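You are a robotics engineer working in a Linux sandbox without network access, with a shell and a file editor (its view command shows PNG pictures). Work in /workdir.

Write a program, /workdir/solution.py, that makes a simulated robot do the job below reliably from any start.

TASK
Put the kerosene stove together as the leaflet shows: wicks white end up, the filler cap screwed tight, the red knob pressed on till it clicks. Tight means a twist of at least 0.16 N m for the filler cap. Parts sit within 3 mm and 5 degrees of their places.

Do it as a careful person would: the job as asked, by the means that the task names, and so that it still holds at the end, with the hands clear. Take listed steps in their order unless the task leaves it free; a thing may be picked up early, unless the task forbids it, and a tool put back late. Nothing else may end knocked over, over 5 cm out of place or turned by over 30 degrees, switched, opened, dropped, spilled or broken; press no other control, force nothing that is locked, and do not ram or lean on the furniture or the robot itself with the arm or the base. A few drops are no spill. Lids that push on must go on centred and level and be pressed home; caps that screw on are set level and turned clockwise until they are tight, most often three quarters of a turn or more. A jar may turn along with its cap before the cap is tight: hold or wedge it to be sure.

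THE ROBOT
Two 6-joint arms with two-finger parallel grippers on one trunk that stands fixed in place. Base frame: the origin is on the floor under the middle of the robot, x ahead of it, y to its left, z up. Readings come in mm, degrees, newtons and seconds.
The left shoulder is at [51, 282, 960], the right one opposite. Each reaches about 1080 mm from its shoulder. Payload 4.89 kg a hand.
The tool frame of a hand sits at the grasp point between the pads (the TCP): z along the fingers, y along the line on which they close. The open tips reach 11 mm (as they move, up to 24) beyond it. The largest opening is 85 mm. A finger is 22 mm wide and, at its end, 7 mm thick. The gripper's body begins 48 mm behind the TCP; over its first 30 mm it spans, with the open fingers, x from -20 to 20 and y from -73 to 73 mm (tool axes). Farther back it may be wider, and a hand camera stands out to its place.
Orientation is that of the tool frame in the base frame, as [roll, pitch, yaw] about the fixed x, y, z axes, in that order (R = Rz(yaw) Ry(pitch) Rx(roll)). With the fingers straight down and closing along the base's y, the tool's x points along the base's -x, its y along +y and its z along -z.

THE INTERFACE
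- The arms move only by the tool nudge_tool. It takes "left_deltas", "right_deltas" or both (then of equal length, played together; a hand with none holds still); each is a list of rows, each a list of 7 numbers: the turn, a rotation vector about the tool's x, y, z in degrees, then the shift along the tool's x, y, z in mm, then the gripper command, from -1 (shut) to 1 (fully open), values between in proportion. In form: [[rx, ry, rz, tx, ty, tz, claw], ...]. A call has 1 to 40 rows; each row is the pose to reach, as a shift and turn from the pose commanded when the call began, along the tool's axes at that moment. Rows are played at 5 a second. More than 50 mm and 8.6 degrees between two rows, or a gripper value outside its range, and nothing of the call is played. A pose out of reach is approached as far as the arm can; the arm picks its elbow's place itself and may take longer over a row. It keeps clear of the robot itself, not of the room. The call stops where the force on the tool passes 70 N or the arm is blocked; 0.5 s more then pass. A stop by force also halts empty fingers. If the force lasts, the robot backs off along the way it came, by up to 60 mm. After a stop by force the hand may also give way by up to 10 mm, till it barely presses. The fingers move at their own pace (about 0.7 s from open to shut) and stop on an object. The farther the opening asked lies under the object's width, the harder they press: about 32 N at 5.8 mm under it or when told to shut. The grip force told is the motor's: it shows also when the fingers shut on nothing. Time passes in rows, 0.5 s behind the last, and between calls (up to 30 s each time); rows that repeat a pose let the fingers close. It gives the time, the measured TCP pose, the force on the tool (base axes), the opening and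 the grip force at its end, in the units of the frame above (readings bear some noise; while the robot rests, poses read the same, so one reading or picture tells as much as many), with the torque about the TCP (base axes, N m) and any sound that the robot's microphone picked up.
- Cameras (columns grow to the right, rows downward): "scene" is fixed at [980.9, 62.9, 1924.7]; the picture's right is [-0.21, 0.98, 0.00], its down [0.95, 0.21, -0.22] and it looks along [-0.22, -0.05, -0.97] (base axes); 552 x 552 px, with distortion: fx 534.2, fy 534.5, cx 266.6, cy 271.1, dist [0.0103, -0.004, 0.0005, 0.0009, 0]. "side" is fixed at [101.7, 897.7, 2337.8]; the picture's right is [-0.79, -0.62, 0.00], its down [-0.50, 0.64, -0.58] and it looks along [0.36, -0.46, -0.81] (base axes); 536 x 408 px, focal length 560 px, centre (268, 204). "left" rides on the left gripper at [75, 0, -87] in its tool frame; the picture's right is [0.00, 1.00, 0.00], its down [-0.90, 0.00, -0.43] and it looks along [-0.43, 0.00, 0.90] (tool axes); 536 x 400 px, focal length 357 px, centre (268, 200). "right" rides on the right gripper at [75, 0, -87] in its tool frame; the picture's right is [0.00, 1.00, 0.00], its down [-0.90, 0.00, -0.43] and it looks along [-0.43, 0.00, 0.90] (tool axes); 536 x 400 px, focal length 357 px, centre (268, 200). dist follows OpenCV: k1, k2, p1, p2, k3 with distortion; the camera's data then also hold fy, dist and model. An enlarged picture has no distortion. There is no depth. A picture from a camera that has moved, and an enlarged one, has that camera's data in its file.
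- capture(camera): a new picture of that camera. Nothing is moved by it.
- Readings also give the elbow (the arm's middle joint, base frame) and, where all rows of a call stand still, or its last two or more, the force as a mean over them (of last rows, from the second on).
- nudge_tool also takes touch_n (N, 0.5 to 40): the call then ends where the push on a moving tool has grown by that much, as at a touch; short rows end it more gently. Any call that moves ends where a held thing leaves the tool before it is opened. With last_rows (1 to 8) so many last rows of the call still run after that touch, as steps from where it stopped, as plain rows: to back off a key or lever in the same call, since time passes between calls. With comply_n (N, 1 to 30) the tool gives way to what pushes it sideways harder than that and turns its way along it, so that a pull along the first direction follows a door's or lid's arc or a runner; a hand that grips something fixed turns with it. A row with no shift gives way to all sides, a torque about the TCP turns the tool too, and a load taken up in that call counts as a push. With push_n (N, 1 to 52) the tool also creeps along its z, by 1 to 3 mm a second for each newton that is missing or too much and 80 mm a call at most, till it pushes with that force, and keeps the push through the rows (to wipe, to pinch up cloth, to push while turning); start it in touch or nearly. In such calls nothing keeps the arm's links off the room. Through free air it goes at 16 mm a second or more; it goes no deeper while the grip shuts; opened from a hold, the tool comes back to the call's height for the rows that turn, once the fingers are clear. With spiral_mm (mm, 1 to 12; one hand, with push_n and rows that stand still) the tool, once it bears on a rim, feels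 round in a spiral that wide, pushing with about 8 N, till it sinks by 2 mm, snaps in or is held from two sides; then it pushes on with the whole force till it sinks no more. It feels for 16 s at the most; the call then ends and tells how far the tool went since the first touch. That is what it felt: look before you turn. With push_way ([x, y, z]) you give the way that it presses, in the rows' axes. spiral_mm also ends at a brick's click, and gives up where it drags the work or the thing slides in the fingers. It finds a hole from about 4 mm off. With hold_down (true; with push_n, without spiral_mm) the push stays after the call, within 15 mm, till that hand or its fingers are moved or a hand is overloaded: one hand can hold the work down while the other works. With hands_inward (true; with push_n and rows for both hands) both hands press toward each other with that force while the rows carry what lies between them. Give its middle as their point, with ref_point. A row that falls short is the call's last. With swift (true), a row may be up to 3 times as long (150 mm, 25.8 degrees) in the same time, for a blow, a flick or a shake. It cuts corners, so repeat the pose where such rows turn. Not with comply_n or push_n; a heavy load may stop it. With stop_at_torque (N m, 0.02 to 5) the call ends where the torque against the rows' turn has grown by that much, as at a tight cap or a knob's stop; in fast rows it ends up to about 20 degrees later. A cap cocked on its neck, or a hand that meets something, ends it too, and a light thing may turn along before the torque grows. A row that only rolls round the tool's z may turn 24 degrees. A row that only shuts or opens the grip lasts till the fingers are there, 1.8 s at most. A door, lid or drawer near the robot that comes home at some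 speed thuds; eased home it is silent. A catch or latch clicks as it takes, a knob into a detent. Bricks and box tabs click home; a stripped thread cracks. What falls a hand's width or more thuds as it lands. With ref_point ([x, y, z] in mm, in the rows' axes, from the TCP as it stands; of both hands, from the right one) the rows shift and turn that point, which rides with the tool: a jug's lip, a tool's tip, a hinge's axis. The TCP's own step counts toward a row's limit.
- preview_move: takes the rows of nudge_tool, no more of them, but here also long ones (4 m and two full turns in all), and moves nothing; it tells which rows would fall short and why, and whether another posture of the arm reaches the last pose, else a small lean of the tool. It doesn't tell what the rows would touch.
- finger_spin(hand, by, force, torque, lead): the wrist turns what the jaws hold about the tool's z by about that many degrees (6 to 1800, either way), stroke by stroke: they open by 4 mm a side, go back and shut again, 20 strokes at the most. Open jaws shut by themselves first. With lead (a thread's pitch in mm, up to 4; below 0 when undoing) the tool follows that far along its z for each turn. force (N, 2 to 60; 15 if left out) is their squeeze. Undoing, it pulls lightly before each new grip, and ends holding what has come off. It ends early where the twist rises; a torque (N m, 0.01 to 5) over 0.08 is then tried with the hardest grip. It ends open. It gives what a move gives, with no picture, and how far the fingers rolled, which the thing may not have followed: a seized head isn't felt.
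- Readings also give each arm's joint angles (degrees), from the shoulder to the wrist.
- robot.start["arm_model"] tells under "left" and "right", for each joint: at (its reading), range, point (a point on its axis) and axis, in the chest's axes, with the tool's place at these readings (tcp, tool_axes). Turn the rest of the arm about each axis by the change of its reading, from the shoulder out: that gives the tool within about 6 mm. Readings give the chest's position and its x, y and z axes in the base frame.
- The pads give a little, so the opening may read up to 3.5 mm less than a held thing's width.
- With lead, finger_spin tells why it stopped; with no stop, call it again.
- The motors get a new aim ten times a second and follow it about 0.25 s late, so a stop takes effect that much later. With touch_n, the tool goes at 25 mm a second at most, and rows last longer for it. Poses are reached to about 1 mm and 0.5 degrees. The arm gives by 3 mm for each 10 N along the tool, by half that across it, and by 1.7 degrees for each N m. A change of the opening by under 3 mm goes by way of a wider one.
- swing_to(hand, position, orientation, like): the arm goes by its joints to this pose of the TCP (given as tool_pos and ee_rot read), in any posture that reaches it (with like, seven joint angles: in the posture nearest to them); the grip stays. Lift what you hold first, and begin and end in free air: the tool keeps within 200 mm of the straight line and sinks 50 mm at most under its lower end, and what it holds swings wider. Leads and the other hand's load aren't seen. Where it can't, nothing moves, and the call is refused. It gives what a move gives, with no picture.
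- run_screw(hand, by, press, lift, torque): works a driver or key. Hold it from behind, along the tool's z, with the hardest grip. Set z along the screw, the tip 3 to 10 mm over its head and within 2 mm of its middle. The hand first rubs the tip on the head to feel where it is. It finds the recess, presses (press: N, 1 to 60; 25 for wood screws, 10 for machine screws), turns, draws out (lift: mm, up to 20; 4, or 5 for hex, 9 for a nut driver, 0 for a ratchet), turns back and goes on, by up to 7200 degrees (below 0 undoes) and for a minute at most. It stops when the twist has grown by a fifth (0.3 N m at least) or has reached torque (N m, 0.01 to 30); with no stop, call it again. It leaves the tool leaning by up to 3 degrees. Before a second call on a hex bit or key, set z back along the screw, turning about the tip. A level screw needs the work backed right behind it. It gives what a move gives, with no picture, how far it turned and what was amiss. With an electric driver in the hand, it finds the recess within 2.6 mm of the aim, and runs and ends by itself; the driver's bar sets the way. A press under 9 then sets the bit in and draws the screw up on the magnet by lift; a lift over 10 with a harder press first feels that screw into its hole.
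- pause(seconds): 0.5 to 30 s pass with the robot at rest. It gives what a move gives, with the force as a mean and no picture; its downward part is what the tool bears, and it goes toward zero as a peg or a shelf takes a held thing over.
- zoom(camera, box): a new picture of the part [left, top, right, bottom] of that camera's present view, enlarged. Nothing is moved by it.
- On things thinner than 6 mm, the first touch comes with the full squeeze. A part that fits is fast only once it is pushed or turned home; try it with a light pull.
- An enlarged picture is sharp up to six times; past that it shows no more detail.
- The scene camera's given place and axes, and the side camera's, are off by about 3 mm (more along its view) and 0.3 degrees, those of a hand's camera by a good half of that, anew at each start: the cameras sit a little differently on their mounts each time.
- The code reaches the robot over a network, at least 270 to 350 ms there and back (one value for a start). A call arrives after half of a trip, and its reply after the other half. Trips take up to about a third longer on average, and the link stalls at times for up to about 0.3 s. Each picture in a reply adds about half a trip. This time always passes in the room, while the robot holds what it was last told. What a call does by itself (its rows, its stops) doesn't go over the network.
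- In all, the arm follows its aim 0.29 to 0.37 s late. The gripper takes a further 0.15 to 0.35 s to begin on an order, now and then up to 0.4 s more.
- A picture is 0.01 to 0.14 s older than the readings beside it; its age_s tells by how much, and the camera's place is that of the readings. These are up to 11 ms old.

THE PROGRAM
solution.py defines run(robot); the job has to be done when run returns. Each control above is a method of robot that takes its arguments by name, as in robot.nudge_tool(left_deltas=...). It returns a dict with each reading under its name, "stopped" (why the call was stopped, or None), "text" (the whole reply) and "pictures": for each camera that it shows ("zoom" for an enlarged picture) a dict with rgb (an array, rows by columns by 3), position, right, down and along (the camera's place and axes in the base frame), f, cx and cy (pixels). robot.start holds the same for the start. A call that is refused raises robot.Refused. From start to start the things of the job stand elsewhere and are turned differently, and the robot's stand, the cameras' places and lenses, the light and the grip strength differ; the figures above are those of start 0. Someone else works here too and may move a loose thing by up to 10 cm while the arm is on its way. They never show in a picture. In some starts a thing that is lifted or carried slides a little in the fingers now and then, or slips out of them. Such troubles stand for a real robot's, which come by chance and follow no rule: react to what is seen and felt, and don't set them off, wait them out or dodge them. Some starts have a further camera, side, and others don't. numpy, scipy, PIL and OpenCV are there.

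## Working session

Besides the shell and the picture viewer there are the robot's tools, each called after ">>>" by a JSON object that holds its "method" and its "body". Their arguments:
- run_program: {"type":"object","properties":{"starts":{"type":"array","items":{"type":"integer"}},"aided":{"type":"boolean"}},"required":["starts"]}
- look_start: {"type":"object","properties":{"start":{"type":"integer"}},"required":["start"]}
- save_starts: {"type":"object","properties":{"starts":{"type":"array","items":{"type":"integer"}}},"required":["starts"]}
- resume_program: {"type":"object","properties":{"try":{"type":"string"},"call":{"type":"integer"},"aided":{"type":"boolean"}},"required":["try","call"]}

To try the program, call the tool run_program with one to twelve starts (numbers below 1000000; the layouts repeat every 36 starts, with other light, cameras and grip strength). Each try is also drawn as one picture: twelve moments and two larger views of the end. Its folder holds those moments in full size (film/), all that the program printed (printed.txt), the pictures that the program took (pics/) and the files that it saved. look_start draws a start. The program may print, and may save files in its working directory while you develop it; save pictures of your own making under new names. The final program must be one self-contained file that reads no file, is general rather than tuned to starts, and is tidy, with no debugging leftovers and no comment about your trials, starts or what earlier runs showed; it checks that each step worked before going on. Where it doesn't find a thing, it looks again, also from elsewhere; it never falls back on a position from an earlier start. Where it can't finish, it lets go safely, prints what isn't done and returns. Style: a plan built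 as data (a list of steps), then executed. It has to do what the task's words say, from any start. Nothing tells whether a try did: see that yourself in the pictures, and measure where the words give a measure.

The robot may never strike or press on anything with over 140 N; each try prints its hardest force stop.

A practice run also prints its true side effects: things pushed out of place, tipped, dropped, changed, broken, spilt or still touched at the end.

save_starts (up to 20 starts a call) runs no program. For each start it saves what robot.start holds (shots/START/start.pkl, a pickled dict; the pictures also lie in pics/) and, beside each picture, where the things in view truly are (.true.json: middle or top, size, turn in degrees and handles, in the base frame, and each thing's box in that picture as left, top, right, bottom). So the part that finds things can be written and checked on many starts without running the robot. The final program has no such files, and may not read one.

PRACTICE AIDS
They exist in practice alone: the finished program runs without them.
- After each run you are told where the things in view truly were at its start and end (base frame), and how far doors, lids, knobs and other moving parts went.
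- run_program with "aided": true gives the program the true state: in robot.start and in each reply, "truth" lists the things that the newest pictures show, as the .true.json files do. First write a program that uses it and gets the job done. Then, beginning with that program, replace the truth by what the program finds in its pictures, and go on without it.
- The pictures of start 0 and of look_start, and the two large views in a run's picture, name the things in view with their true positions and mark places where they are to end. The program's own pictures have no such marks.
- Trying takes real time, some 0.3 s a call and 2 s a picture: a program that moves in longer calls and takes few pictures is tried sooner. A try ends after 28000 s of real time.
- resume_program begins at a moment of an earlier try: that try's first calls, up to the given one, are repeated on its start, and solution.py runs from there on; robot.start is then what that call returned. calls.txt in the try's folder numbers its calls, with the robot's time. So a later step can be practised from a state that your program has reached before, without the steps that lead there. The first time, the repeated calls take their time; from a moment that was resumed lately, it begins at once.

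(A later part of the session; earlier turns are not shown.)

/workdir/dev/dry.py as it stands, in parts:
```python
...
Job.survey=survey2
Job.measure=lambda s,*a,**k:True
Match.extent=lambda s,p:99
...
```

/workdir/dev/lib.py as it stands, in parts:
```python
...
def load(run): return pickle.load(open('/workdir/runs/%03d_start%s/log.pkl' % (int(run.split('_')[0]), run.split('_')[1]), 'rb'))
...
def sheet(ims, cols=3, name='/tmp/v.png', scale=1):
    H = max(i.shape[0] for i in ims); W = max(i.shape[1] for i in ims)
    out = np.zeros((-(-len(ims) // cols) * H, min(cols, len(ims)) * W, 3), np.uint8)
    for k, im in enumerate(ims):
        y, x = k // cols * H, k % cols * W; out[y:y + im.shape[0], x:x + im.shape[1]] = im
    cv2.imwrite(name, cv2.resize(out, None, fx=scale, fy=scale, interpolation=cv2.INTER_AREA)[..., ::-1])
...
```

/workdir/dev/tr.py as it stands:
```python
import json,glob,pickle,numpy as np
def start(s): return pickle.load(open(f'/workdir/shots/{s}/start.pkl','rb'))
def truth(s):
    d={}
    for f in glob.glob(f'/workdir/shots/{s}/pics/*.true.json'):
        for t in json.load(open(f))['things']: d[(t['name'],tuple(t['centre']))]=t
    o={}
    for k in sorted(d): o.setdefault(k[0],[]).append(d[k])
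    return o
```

```bash
cd /workdir && sed -n '309,345p' runs/043_start15/log.txt | sed -E 's/ +/ /g' | cut -c1-150; echo ...; sed -n '490,545p' runs/043_start15/log.txt | sed -E 's/ +/ /g' | cut -c1-150; echo ...; sed -n '2171,2185p' runs/043_start15/log.txt | sed -E 's/ +/ /g' | cut -c1-150; sed -n 60,80p dev/dry.py
```

```text
== put wick 2 in (362s real, call 170)
 171r t453 n10 [ 655.9 -165.7 906.1] F[-0.1 0.3 0.4] g21.7/0 
 see wick block [72] 0.96/56 [673.1 -183.7 740.0 lean 0.0 yaw 84.8]
 see tank [72] 1.00/38 [758.9 46.2 740.0 lean 0.0 yaw 139.0]
 see inner chimney [72] 0.84/55 [792.5 -170.9 740.0 lean 0.0 yaw 0.0]
 173r t458 n16 [ 656.9 -164.2 833.8] F[-0.3 0.2 0. ] g21.7/0 {'touch_n': 4} 
 see wick block [73] 0.95/39 [673.1 -183.8 740.0 lean 0.0 yaw 84.8]
 see wick [73] 0.81/42 [656.0 -164.1 745.0 lean 0.7 yaw 84.8]
 175r t462 n9 [ 655.1 -163.9 796.7] F[-0.5 -0.6 0.1] g21.7/0 {'touch_n': 4} 
 176r t464 n2 [ 655.2 -163.9 796.9] F[-1.1 0.8 0.5] g7.2/40 
 GRASP wick right head 45 tilt 1 gap 7.2 hold [-0.1 0. 51.7]
 177r t466 n6 [ 656.8 -163.5 828.9] F[-0.2 -0.1 -0.8] g7.2/40 {'touch_n': 12} 
DROP wick row 2
 178r t470 n4 [ 656.2 -163.1 932.5] F[-0.7 -0.2 -0.7] g0.0/29 
put wick 2 in: the wick slipped out of the fingers
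 179l t473 n11 [ 400.8 330.5 1039.2] F[-0.2 -0.1 0. ] g85.4/0 
 180r t475 n3 [ 654.7 -165. 1019.6] F[0.2 0.7 0.3] g0.0/29 
 181r t478 n12 [ 399.4 -329.5 1039.4] F[ 0.6 -0.4 0.5] g0.0/29 
 see tank [75] 0.75/533 [758.0 45.5 740.0 lean 0.0 yaw 139.2]
 see tank [75] 0.75/541 [758.0 45.5 740.0 lean 0.0 yaw -130.8]
 see tank [75] 0.72/554 [758.0 45.5 740.0 lean 0.0 yaw -40.8]
 see tank [75] 0.74/546 [758.0 45.5 740.0 lean 0.0 yaw 49.2]
 see tank [75] 0.75/533 [758.0 45.5 740.0 lean 0.0 yaw 139.2]
 see heat shield [76] 0.77/132 [960.2 -181.2 740.0 lean 0.0 yaw 0.0]
 see pan support [77] 0.87/218 [894.2 408.0 740.0 lean 0.0 yaw 20.6]
 see wick block [78] 0.95/44 [671.2 -186.9 740.0 lean 0.0 yaw 84.5]
 see post block [79] 0.95/40 [683.7 438.0 740.0 lean 0.0 yaw 86.5]
 see flame spreader [80] 0.95/97 [780.6 -335.5 740.0 lean 0.0 yaw 0.0]
 see outer chimney [81] 0.77/132 [1129.7 -308.9 740.0 lean 0.0 yaw 0.0]
 see inner chimney [82] 0.93/112 [791.2 -173.1 740.0 lean 0.0 yaw 0.0]
 191r t491 n11 [ 636.1 -173.2 1035.2] F[ 0.5 -0.1 0.1] g85.3/0 
 193r t495 n8 [ 532.1 -118.5 1020.1] F[ 0.2 -0.4 0.3] g85.3/0 
 195r t499 n14 [ 605. -289.8 1021.8] F[0.7 0.2 0. ] g85.3/0 
 see wick [83, 84, 85] 0.26/126 [655.7 -166.1 745.0 lean 4.6 yaw 84.5]
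 197r t503 n11 [ 400.1 -328.8 1040.7] F[-0.5 0.1 0.8] g85.3/0 
 LEAD 86 [ 663. -120.] 1.06 [614.2 -193.3 819.0 lean 90.0 yaw 158.4]
 LEAD 87 [ 663. -240.] 1.17 [616.5 -211.5 744.0 lean 90.0 yaw 54.2]
...
 see wick [95, 96, 97] 0.72/162 [610.7 -168.6 743.9 lean 92.2 yaw 8.9]
 see wick [95, 96, 97] 0.73/168 [620.2 -209.6 741.9 lean 87.2 yaw -174.9]
 see wick [95, 96, 97] 0.74/168 [620.2 -209.6 741.9 lean 87.2 yaw 98.5]
 see wick [95, 96, 97] 0.74/168 [620.2 -209.6 741.9 lean 87.3 yaw -171.8]
found wick on None [ 615 -189 742] lean 87 to 103 
 213r t564 n10 [ 650.9 -203. 838.7] F[ 0.1 0.3 -0.1] g22.3/0 
 see wick [98] 0.74/42 [650.9 -202.1 745.0 lean 3.8 yaw 84.6]
 215r t566 n1 [ 650.6 -203.2 854.8] F[0.8 0.2 0. ] g22.3/0 
 216r t568 n7 [ 652.7 -199. 855. ] F[ 0.7 -0.2 0.2] g22.3/0 
 217r t571 n6 [ 652.6 -197.8 833.2] F[0. 1. 0.2] g22.3/0 {'touch_n': 4} 
 218r t574 n9 [ 652.3 -200.9 797.5] F[-0.6 0.1 0.1] g22.3/0 {'touch_n': 4} 
 219r t576 n2 [ 652.3 -200.8 797.7] F[0.4 0.3 0.2] g7.5/40 
 GRASP wick right head 4 tilt 4 gap 7.5 hold [-0.5 0. 52.5]
 220r t578 n6 [ 651.7 -200.2 829.1] F[-0.8 0.3 0. ] g7.5/40 {'touch_n': 12} 
DROP wick row 2
 221r t582 n4 [ 650.3 -198.8 932.4] F[-0.3 0.3 0.1] g0.0/31 
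put wick 2 in: the wick slipped out of the fingers
 222r t583 n3 [ 653.8 -198.3 1020.2] F[ 0.3 0.4 -0.8] g0.0/31 
 223r t587 n12 [ 400. -329.4 1040.1] F[-0.5 -1.1 0. ] g0.0/31 
 see tank [100] 0.75/530 [758.0 45.5 740.0 lean 0.0 yaw 139.2]
 see tank [100] 0.75/538 [758.0 45.5 740.0 lean 0.0 yaw -130.8]
 see tank [100] 0.72/551 [758.0 45.5 740.0 lean 0.0 yaw -40.8]
 see tank [100] 0.74/543 [758.0 45.5 740.0 lean 0.0 yaw 49.2]
 see tank [100] 0.75/530 [758.0 45.5 740.0 lean 0.0 yaw 139.2]
 see heat shield [101] 0.78/132 [960.2 -181.2 740.0 lean 0.0 yaw 0.0]
 see pan support [102] 0.88/218 [894.1 408.0 740.0 lean 0.0 yaw 20.6]
 see wick block [103] 0.95/44 [670.5 -189.0 740.0 lean 0.0 yaw 85.1]
 see post block [104] 0.95/40 [683.7 438.0 740.0 lean 0.0 yaw 86.5]
 see flame spreader [105] 0.94/97 [780.6 -335.5 740.0 lean 0.0 yaw 0.0]
 see outer chimney [106] 0.77/132 [1129.7 -308.8 740.0 lean 0.0 yaw 0.0]
 see inner chimney [107] 0.91/112 [791.2 -173.1 740.0 lean 0.0 yaw 0.0]
 233r t601 n10 [ 636.6 -210.3 1037.4] F[ 0.1 -0.5 0.5] g85.1/0 
 235r t604 n8 [ 530.8 -146.3 1021.8] F[-0.7 0.3 -0.9] g85.1/0 
 237r t609 n14 [ 595. -324. 1020.5] F[-0.1 0.4 -0.1] g85.1/0 
 see wick [108, 109, 110] 0.18/126 [652.6 -203.7 745.0 lean 9.2 yaw 85.5]
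 239r t613 n11 [ 399.6 -332.7 1040.3] F[ 0.9 -0.2 -0.6] g85.1/0 
 LEAD 111 [ 663. -240.] 0.80 [667.8 -161.1 819.0 lean 90.0 yaw -115.8]
 LEAD 112 [ 663. -120.] 0.70 [674.8 -155.1 819.0 lean 90.0 yaw -109.2]
 LEAD 113 [ 783. -240.] 0.51 [766.0 -176.7 819.0 lean 90.0 yaw 17.5]
 LEAD 114 [ 783. -120.] 0.54 [767.9 -180.9 819.0 lean 90.0 yaw 72.9]
 LEAD 115 [ 663. -360.] 0.42 [600.2 -384.0 744.0 lean 90.0 yaw -37.7]
 LEAD 116 [663. 0.] 0.72 [723.0 28.0 815.0 lean 0.0 yaw 0.0]
 LEAD 117 [ 783. -360.] 0.43 [741.4 -340.2 744.0 lean 90.0 yaw -28.0]
 LEAD 118 [783. 0.] 0.70 [723.0 28.0 815.0 lean 0.0 yaw -2.0]
 LEAD 119 [ 903. -240.] 0.49 [892.2 -212.0 819.0 lean 90.0 yaw -34.2]
 249r t650 n11 [ 635.4 -188.4 1074.2] F[ 0.2 -0.1 -0.6] g85.1/0 
 251r t654 n8 [ 533.2 -127.3 1039.1] F[ 0.4 0.2 -0.5] g85.1/0 
 253r t659 n14 [ 601.7 -300.5 1039.4] F[ 0.1 -0.3 0.4] g85.1/0 
 see wick [120, 121, 122] 0.00/0 [673.0 -160.8 744.0 lean 90.0 yaw -115.8]
 see wick [120, 121, 122] 0.00/0 [672.4 -160.1 744.0 lean 90.0 yaw -78.8]
 see wick [120, 121, 122] 0.00/0 [671.8 -159.4 744.0 lean 90.0 yaw -139.7]
 see wick [120, 121, 122] 0.00/0 [671.2 -158.7 744.0 lean 90.0 yaw -172.1]
 see wick [120, 121, 122] 0.00/0 [670.5 -158.1 744.0 lean 90.0 yaw 94.5]
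 see wick [120, 121, 122] 0.00/0 [669.8 -157.5 744.0 lean 90.0 yaw 93.8]
 see wick [120, 121, 122] 0.00/0 [669.1 -156.9 744.0 lean 90.0 yaw -63.1]
 see wick [120, 121, 122] 0.00/0 [668.4 -156.4 744.0 lean 90.0 yaw -56.0]
...
== put wick 8 in (2022s real, call 574)
 575r t1646 n13 [ 598.6 -195.2 1015.2] F[ 0.3 -0.1 0.2] g85.0/0 
 577r t1650 n8 [ 492.1 -140.8 978. ] F[-0.1 0.3 0.2] g85.0/0 
 579r t1654 n14 [ 565.4 -311.4 980.2] F[-0.2 0.6 -0.1] g85.0/0 
 see wick [283, 284, 285] 0.22/153 [629.3 -205.3 744.0 lean 90.0 yaw -136.3]
 see wick [283, 284, 285] 0.20/153 [631.0 -208.2 744.0 lean 90.0 yaw -163.1]
 see wick [283, 284, 285] 0.15/149 [631.9 -208.0 744.0 lean 90.0 yaw -145.6]
 see wick [283, 284, 285] 0.14/147 [632.1 -208.0 744.0 lean 90.0 yaw -26.1]
 see wick [283, 284, 285] 0.17/138 [633.1 -207.8 744.0 lean 90.0 yaw 72.8]
 see wick [283, 284, 285] 0.14/134 [633.9 -207.6 744.0 lean 90.0 yaw 29.4]
 see wick [283, 284, 285] 0.11/127 [635.2 -207.4 744.0 lean 90.0 yaw 129.0]
 see wick [283, 284, 285] 0.17/124 [636.1 -207.1 744.0 lean 90.0 yaw -129.2]
 see wick [283, 284, 285] 0.15/119 [637.5 -206.8 744.0 lean 90.0 yaw -106.9]
 see wick [283, 284, 285] 0.19/162 [629.0 -207.4 744.0 lean 90.0 yaw -134.8]
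 see wick [283, 284, 285] 0.22/162 [629.9 -208.9 744.0 lean 90.0 yaw -163.6]
    if n==9: r.lay[1]['inner chimney']=(np.array([657,-297,740.]),0)
    try:
        for st in PLAN: getattr(j,st.action.__name__)(*st.arguments)
    except Trouble as e: r.log.append(f'TROUBLE {st.title} {e}')
    print(n,' '.join(l for l in r.log if len(sys.argv)>2 or not l.startswith('wick') or '!' in l),f'| rows {r.rows} calls {r.calls} pics {r.pics} spare {r.minspare:.0f} {time.time()-t0:.0f}s',flush=True)
```

```bash
cd /workdir; echo; cat dev/t_wall.py | head -30; grep -n 'stopped on its way' runs/043_start9/log.txt | head -2 | cut -c1-400; grep -n -B6 'stopped on its way' runs/043_start9/log.txt | head -8 | sed -E 's/ +/ /g' | cut -c1-420; cat dev/ed.py
```

```text
45:run 043 results: 6/8 had a failed step (lying post: descend stopped; inner chimney lying: forearm blocked; wick between things; wick upside down in hole not found; 'does not reach high enough')

from lib import *
import pickle
ims=[]
for s in range(20):
    S=pickle.load(open(f'/workdir/shots/{s}/start.pkl','rb'))
    v=View(S['pictures']['scene'])
    xs,ys=np.arange(1450,350,-6.),np.arange(1000,-1000,-6.)
    g=np.stack(np.meshgrid(xs,ys,740.,indexing='ij'),-1)[:,:,0]
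    px=v.project(g).astype('f4')
    im=cv2.remap(v.rgb,px[...,0],px[...,1],cv2.INTER_LINEAR)
    for y in (-750,750,0):
        k=int((1000-y)/6); im[::4,k]=(255,0,0)
    cv2.putText(im,f'{s} {v.told.p[:2].astype(int)}',(4,14),0,.45,(255,255,0),1)
    ims.append(im)
sheet(ims,4)
1258:set the inner chimney on: the right hand was stopped on its way: stopped in row 8 (right hand): the arm was blocked (forearm on something outside); the commanded pose is now the measured one
1298:set the inner chimney on: the right hand was stopped on its way: stopped in row 7 (right hand): the arm was blocked (forearm on something outside); the commanded pose is now the measured one
1252- 440r t1189 n23 [ 611.2 -424.2 835.6] F[-0.2 0.2 0. ] g75.3/0 
1253- see inner chimney [201] 0.77/112 [637.6 -344.6 767.2 lean 89.7 yaw 166.5]
1254- see flame spreader [201] 0.71/97 [772.6 -279.8 740.0 lean 0.0 yaw 0.0]
1255- see outer chimney [201] 0.97/38 [833.4 -417.4 740.0 lean 0.0 yaw 0.0]
1256- 442r t1192 n3 [ 611.2 -422.9 835.5] F[-0.5 0. -0.3] g75.3/0 
1257- 443r t1195 n9 [ 610.2 -418.3 814.8] F[ 0. -0.8 0. ] g75.3/0 {'touch_n': 4} the right forearm leant on something, up to 73 N | hardest press of base, trunk or arm so far: 73 N | stops so far: 1 | stopped in row 8 (right hand): the arm was blocked (forearm on something outside); the commanded pose is now the measured one
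1258:set the inner chimney on: the right hand was stopped on its way: stopped in row 8 (right hand): the arm was blocked (forearm on something outside); the commanded pose is now the measured one
--
"""usage: from ed import *; with ed('p4') as e: e(old, new)"""
import glob
class ed:
    def __init__(s, n): s.p = glob.glob(f'/workdir/src/{n}*.py')[0] if not n.endswith('.py') else n; s.s = open(s.p).read()
    def __enter__(s): return s
    def __exit__(s, t, *a):
        if t is None: open(s.p, 'w').write(s.s)
    def __call__(s, a, b):
        assert s.s.count(a) == 1, (s.s.count(a), a); s.s = s.s.replace(a, b)
    def span(s, a, b, new):
        i = s.s.index(a); j = s.s.index(b, i) if b else len(s.s); s.s = s.s[:i] + new + s.s[j:]
```

```bash
cd /workdir && ls runs/043_start9 runs/043_start9/film | head -30; ls runs/043_start9/pics | wc -l; grep -n 'blocked' runs/043_start9/log.txt | grep '^[0-9]*:  ' | sed -E 's/ +/ /g' | cut -c1-130; ls shots/9/pics; cd dev; python -c "
from lib import *
import types
S=pickle.load(open('/workdir/shots/9/start.pkl','rb'))
sheet([S['pictures'][k]['rgb'] for k in S['pictures']],2)
"
```

```text
runs/043_start9:
calls.txt
film.png
log.txt
printed.txt
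solution.py
0
1257: 443r t1195 n9 [ 610.2 -418.3 814.8] F[ 0. -0.8 0. ] g75.3/0 {'touch_n': 4} the right forearm leant on something, up to 73 N 
1297: 464r t1242 n9 [ 610.2 -418.3 815.1] F[-0.8 0.9 -0.2] g75.2/0 {'touch_n': 4} the right forearm leant on something, up to 77 N
1337: 485r t1288 n9 [ 611.6 -418.3 814.9] F[-0.4 0.3 -1.1] g75.2/0 {'touch_n': 4} the right forearm leant on something, up to 66 N
1379: 506r t1334 n9 [ 610.5 -417.3 816.1] F[-1.3 0.4 -0.5] g75.3/0 {'touch_n': 4} the right forearm leant on something, up to 73 N
1423: 527r t1381 n9 [ 610.8 -418.6 814.6] F[ 0.7 -0.7 -0.1] g75.3/0 {'touch_n': 4} the right forearm leant on something, up to 66 
1543: 595r t1597 n9 [ 610.3 -418.8 814.9] F[-0.2 0.4 0.9] g75.5/0 {'touch_n': 4} the right forearm leant on something, up to 75 N 
1593: 616r t1641 n9 [ 610.9 -418.4 814.5] F[ 1. 0.2 -0.3] g75.3/0 {'touch_n': 4} the right forearm leant on something, up to 66 N 
1634: 637r t1685 n9 [ 611.1 -419. 816.2] F[ 0.1 -0.6 0.1] g75.3/0 {'touch_n': 4} the right forearm leant on something, up to 72 N 
1674: 658r t1728 n9 [ 612.5 -419. 815. ] F[ 1.2 0.2 -0.2] g75.1/0 {'touch_n': 4} the right forearm leant on something, up to 65 N 
000_left.json
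000_left.png
000_left.true.json
000_right.json
000_right.png
000_right.true.json
000_scene.json
000_scene.png
000_scene.true.json
000_side.json
000_side.png
000_side.true.jsonls: cannot access 'runs/043_start9/film': No such file or directory
ls: cannot access 'runs/043_start9/pics': No such file or directory
```

View /tmp/v.png

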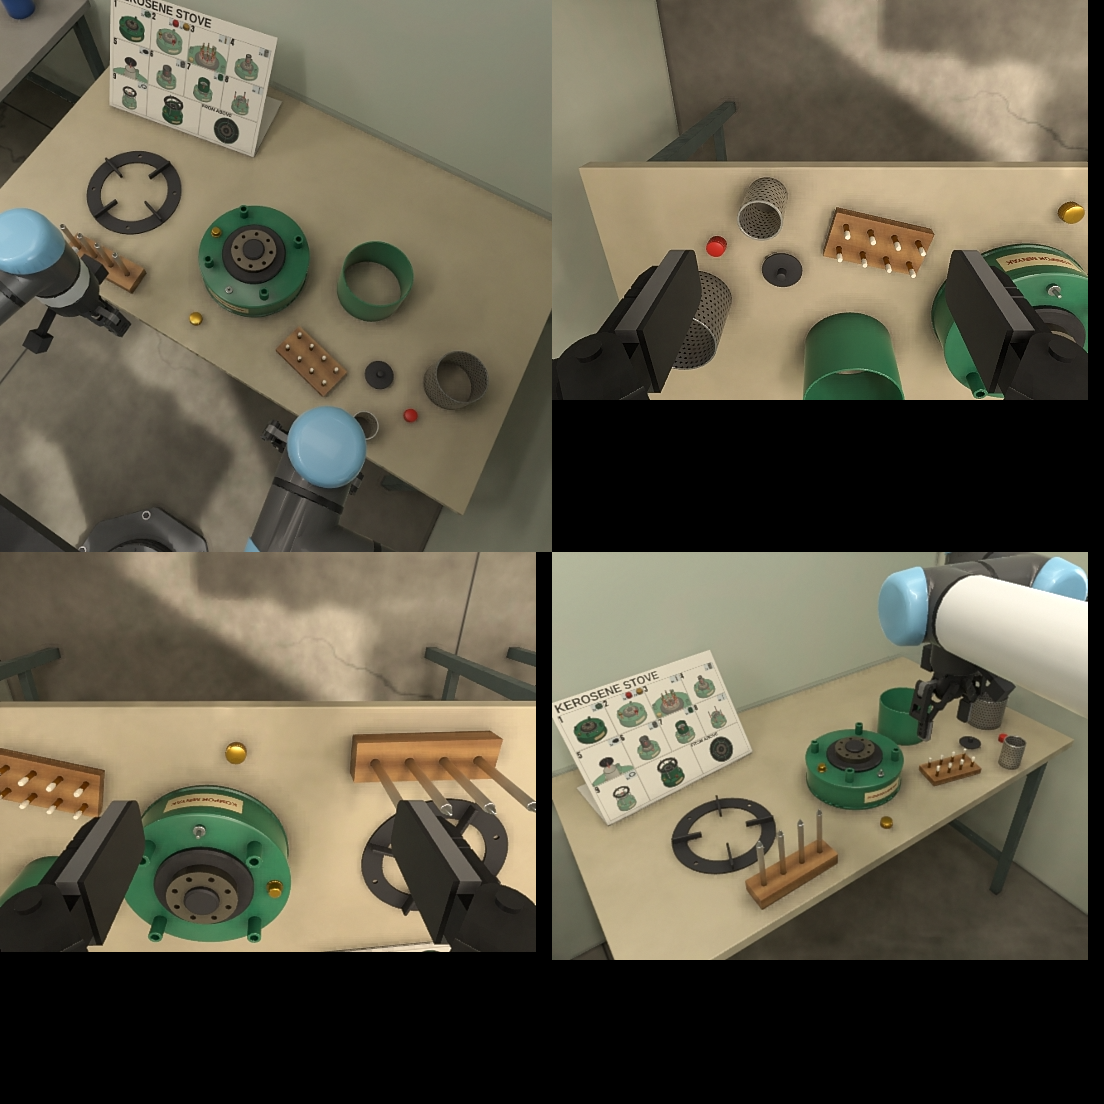

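```bash
cd /workdir/dev && sed -i 's/^Job.measure=lambda/Job.close_views=lambda s,*a:[]\nJob.measure=lambda/' dry.py && (timeout 560 python dry.py "range(0,10)" > /tmp/dry_a0.txt 2>&1 & timeout 560 python dry.py "range(10,20)" > /tmp/dry_b0.txt 2>&1; wait); cat /tmp/dry_a0.txt /tmp/dry_b0.txt | cut -c1-330
```

```text
0 red k:r0/-10>27 fille:l0/-20>-73 tank:l0/-13>-13[815.   1.] inner:r0/-10>17 flame:r8/0>17 outer:r8/-10>17!13 heat :r8/-20>17 post:l0/-3>-23 post:l22/7>-23 post:l15/7>-13 post:l0/17>-13 pan s:l0/0>-3 | rows 1848 calls 234 pics 57 spare 5 11s
1 tank:r8/20>30[892.   6.] tank:l15/-20>-20[868. -50.] red k:r0/-10>20 fille:l0/-20>-60 tank:r8/20>20[804. -18.] inner:r8/-10>20 flame:r0/-20>20 outer:r29/-20>20!20 heat :r0/-30>10 post:l8/-13>-30 post:l29/-3>-20 post:l8/-3>-20 post:l0/7>-20 pan s:l0/30>10 | rows 1982 calls 250 pics 64 spare 5 15s
2 tank:l8/-17>-17[820.  -6.] red k:r0/-10>23 fille:l0/-40>-67 inner:r0/-10>23 flame:r8/0>23 outer:r29/-20>13!20 heat :r15/0>13 post:l8/0>-27 post:l29/0>-27 post:l15/10>-17 post:l0/10>-17 pan s:l8/9>3 | rows 1826 calls 233 pics 58 spare 8 13s
3 tank:r8/14>14[808. -10.] red k:r15/-20>24 fille:r0/10>-46 inner:r0/-20>24 flame:r0/0>24 outer:r8/-10>24!13 heat :r8/-20>14 post:l0/-6>-16 post:l0/-6>-16 post:l8/4>-26 post:l22/4>-26 pan s:l0/9>24 | rows 1856 calls 229 pics 58 spare 5 14s
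4 tank:l8/-20>-20[807.  12.] red k:r0/-20>20 fille:l0/-10>-40 inner:r0/-10>20 flame:r8/0>20 outer:r15/-10>20!18 heat :r8/-20>20 post:l8/-6>-30 post:l22/-6>-20 post:l0/4>-10 post:l0/4>-20 pan s:l0/24>30 | rows 1852 calls 232 pics 59 spare 6 11s
5 red k:r0/0>27 fille:l0/-20>-63 tank:l0/-13>-13[763.  80.] inner:r0/-10>27 flame:r8/0>27 outer:r29/-10>27!20 heat :r0/10>-3 post:l0/3>-23 post:l8/13>-23 post:l0/13>-13 post:l0/13>-13 pan s:l0/18>-3 | rows 1946 calls 237 pics 58 spare 6 10s
6 tank:l15/-20>-20[812.   2.] red k:r0/-50>20 fille:l0/-10>-70 inner:r0/-10>20 flame:r8/10>20 outer:r22/-10>20!18 heat :r8/-20>20 post:l0/8>-30 post:l22/8>-20 post:l8/8>-20 post:l0/18>-20 pan s:l0/-3>-0 | rows 1833 calls 231 pics 59 spare 6 11s
7 tank:l0/-6>-6[827.  88.] red k:r0/-10>24 fille:l0/0>-66 tank:l0/-16>-16[779. 104.] inner:r8/0>24 flame:r8/0>24 outer:r15/-10>24!18 heat :r8/0>14 post:l0/-6>-16 post:l8/4>-16 post:l0/4>-6 post:l0/14>-6 pan s:l0/21>-6 | rows 2029 calls 255 pics 62 spare 5 10s
8 tank:l8/-10>30[800.  53.] red k:r0/-10>30 fille:l0/-20>20 inner:r8/0>20 flame:r8/-10>20 outer:r15/0>20!18 heat :r22/0>20 post:l0/14>-20 post:l8/14>-20 post:l15/24>-20 post:l0/24>-10 pan s:l0/-3>-50 | rows 2021 calls 241 pics 59 spare 5 11s
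9 red k:r0/-10>30 fille:l0/-10>-70 tank:l0/-10>-10[755. 102.] inner:r8/0>30 flame:r8/0>30 outer:r8/-10>20!13 heat :r8/-10>20 post:l0/3>-20 post:l8/3>-20 post:l0/13>-10 post:l0/13>-10 pan s:l0/-15>0 | rows 1864 calls 235 pics 59 spare 6 10s
10 red k:r0/-10>21 fille:l0/-20>-79 tank:r0/21>21[800. -24.] inner:r0/-10>21 flame:r0/0>21 outer:r8/0>21!13 heat :r8/-10>11 post:l0/-10>-29 post:l22/-10>-29 post:l15/-0>-19 post:l0/0>-19 pan s:l0/12>-9 | rows 1806 calls 231 pics 59 spare 5 12s
11 tank:l15/-20>-10[901.  -7.] tank:r15/20>30[901.  49.] red k:r0/-10>20 fille:l0/-20>-50 tank:l8/-20>-20[797.  81.] inner:r8/0>30 flame:l0/-30>-20 outer:r22/-10>20!18 heat :r29/-10>20!13 post:l0/-6>-20 post:l15/4>-20 post:l0/4>-10 post:l0/14>-10 pan s:l0/-12>-70 | rows 2010 calls 253 pics 63 spare 6 13s
12 tank:l8/-14>-14[799.  25.] red k:r0/0>26 fille:l0/-10>-64 inner:r0/-10>26 flame:r8/0>26 outer:r15/-10>16!18 heat :r0/-10>-4 post:l0/7>-24 post:l22/7>-24 post:l8/17>-14 post:l0/17>-14 pan s:l0/27>6 | rows 1957 calls 240 pics 58 spare 5 10s
13 tank:r8/17>17[849.  60.] red k:r29/-10>17 fille:r0/20>67 tank:l0/-13>-13[793.  36.] inner:r0/-10>27 flame:r8/0>27 outer:r8/-20>17!13 heat :r15/-10>17 post:l8/-3>-13 post:l0/-3>-13 post:l0/7>-23 post:l15/7>-23 pan s:l0/15>-3 | rows 1923 calls 244 pics 59 spare 5 11s
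14 tank:l15/-20>-10[887. -19.] red k:r0/-10>20 fille:l0/-20>-60 tank:r8/20>20[791.  53.] inner:r8/-10>20 flame:r8/0>20 outer:r8/-10>20!13 heat :r22/-10>20 post:l0/-3>-20 post:l15/7>-20 post:l0/7>-10 post:l0/17>-10 pan s:l0/3>10 | rows 2004 calls 248 pics 61 spare 5 11s
15 tank:l8/-17>23[808.   9.] tank:l0/-17>-7[768.  41.] red k:r0/-10>33 fille:l0/-10>33 inner:r0/10>23 flame:r0/0>23 outer:r57/-10>-10 outer:r0/-20>13 heat :r8/-20>23 post:l0/7>-27 post:l8/7>-27 post:l8/17>-17 post:l0/17>-7 pan s:l0/21>-37 | rows 1985 calls 255 pics 61 spare 5 12s
16 tank:l8/-13>-13[848.  40.] red k:r0/-10>27 fille:l0/-20>-73 tank:l0/-13>-13[776.  56.] inner:r0/-10>27 flame:r8/-10>27 outer:r57/-10>-10 outer:r8/-10>27!13 heat :r8/0>17 post:l0/0>-23 post:l15/0>-23 post:l0/10>-13 post:l0/10>-13 pan s:l0/30>-3 | rows 2014 calls 258 pics 64 spare 6 14s
17 tank:l0/-7>-7[737. 164.] red k:r0/10>33 fille:l0/40>-57 inner:r8/0>33 flame:r8/0>33 outer:r15/0>33!18 heat :r15/0>23 post:l0/6>-17 post:l0/16>-17 post:l0/16>-7 post:l0/16>-7 pan s:l0/0>3 | rows 2030 calls 244 pics 59 spare 6 11s
18 tank:r15/16>36[911. -20.] red k:r0/-50>16 fille:l0/-20>-44 inner:r15/-20>16 flame:r22/20>16 outer:r22/-20>16!18 heat :r22/-10>16 post:l29/-10>-24 post:l50/0>-24 post:l22/-0>-14 post:l8/10>-24 pan s:l15/3>26 | rows 1984 calls 237 pics 58 spare 6 17s
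19 red k:r0/-20>27 fille:l0/-20>-73 inner:r8/0>27 flame:r8/10>27 outer:r29/-20>17!20 heat :r50/0>0 heat :r8/0>17 post:l0/-10>-23 post:l22/-0>-23 post:l8/-0>-13 post:l0/10>-13 pan s:l0/9>-3 | rows 1903 calls 239 pics 59 spare 6 13s
```

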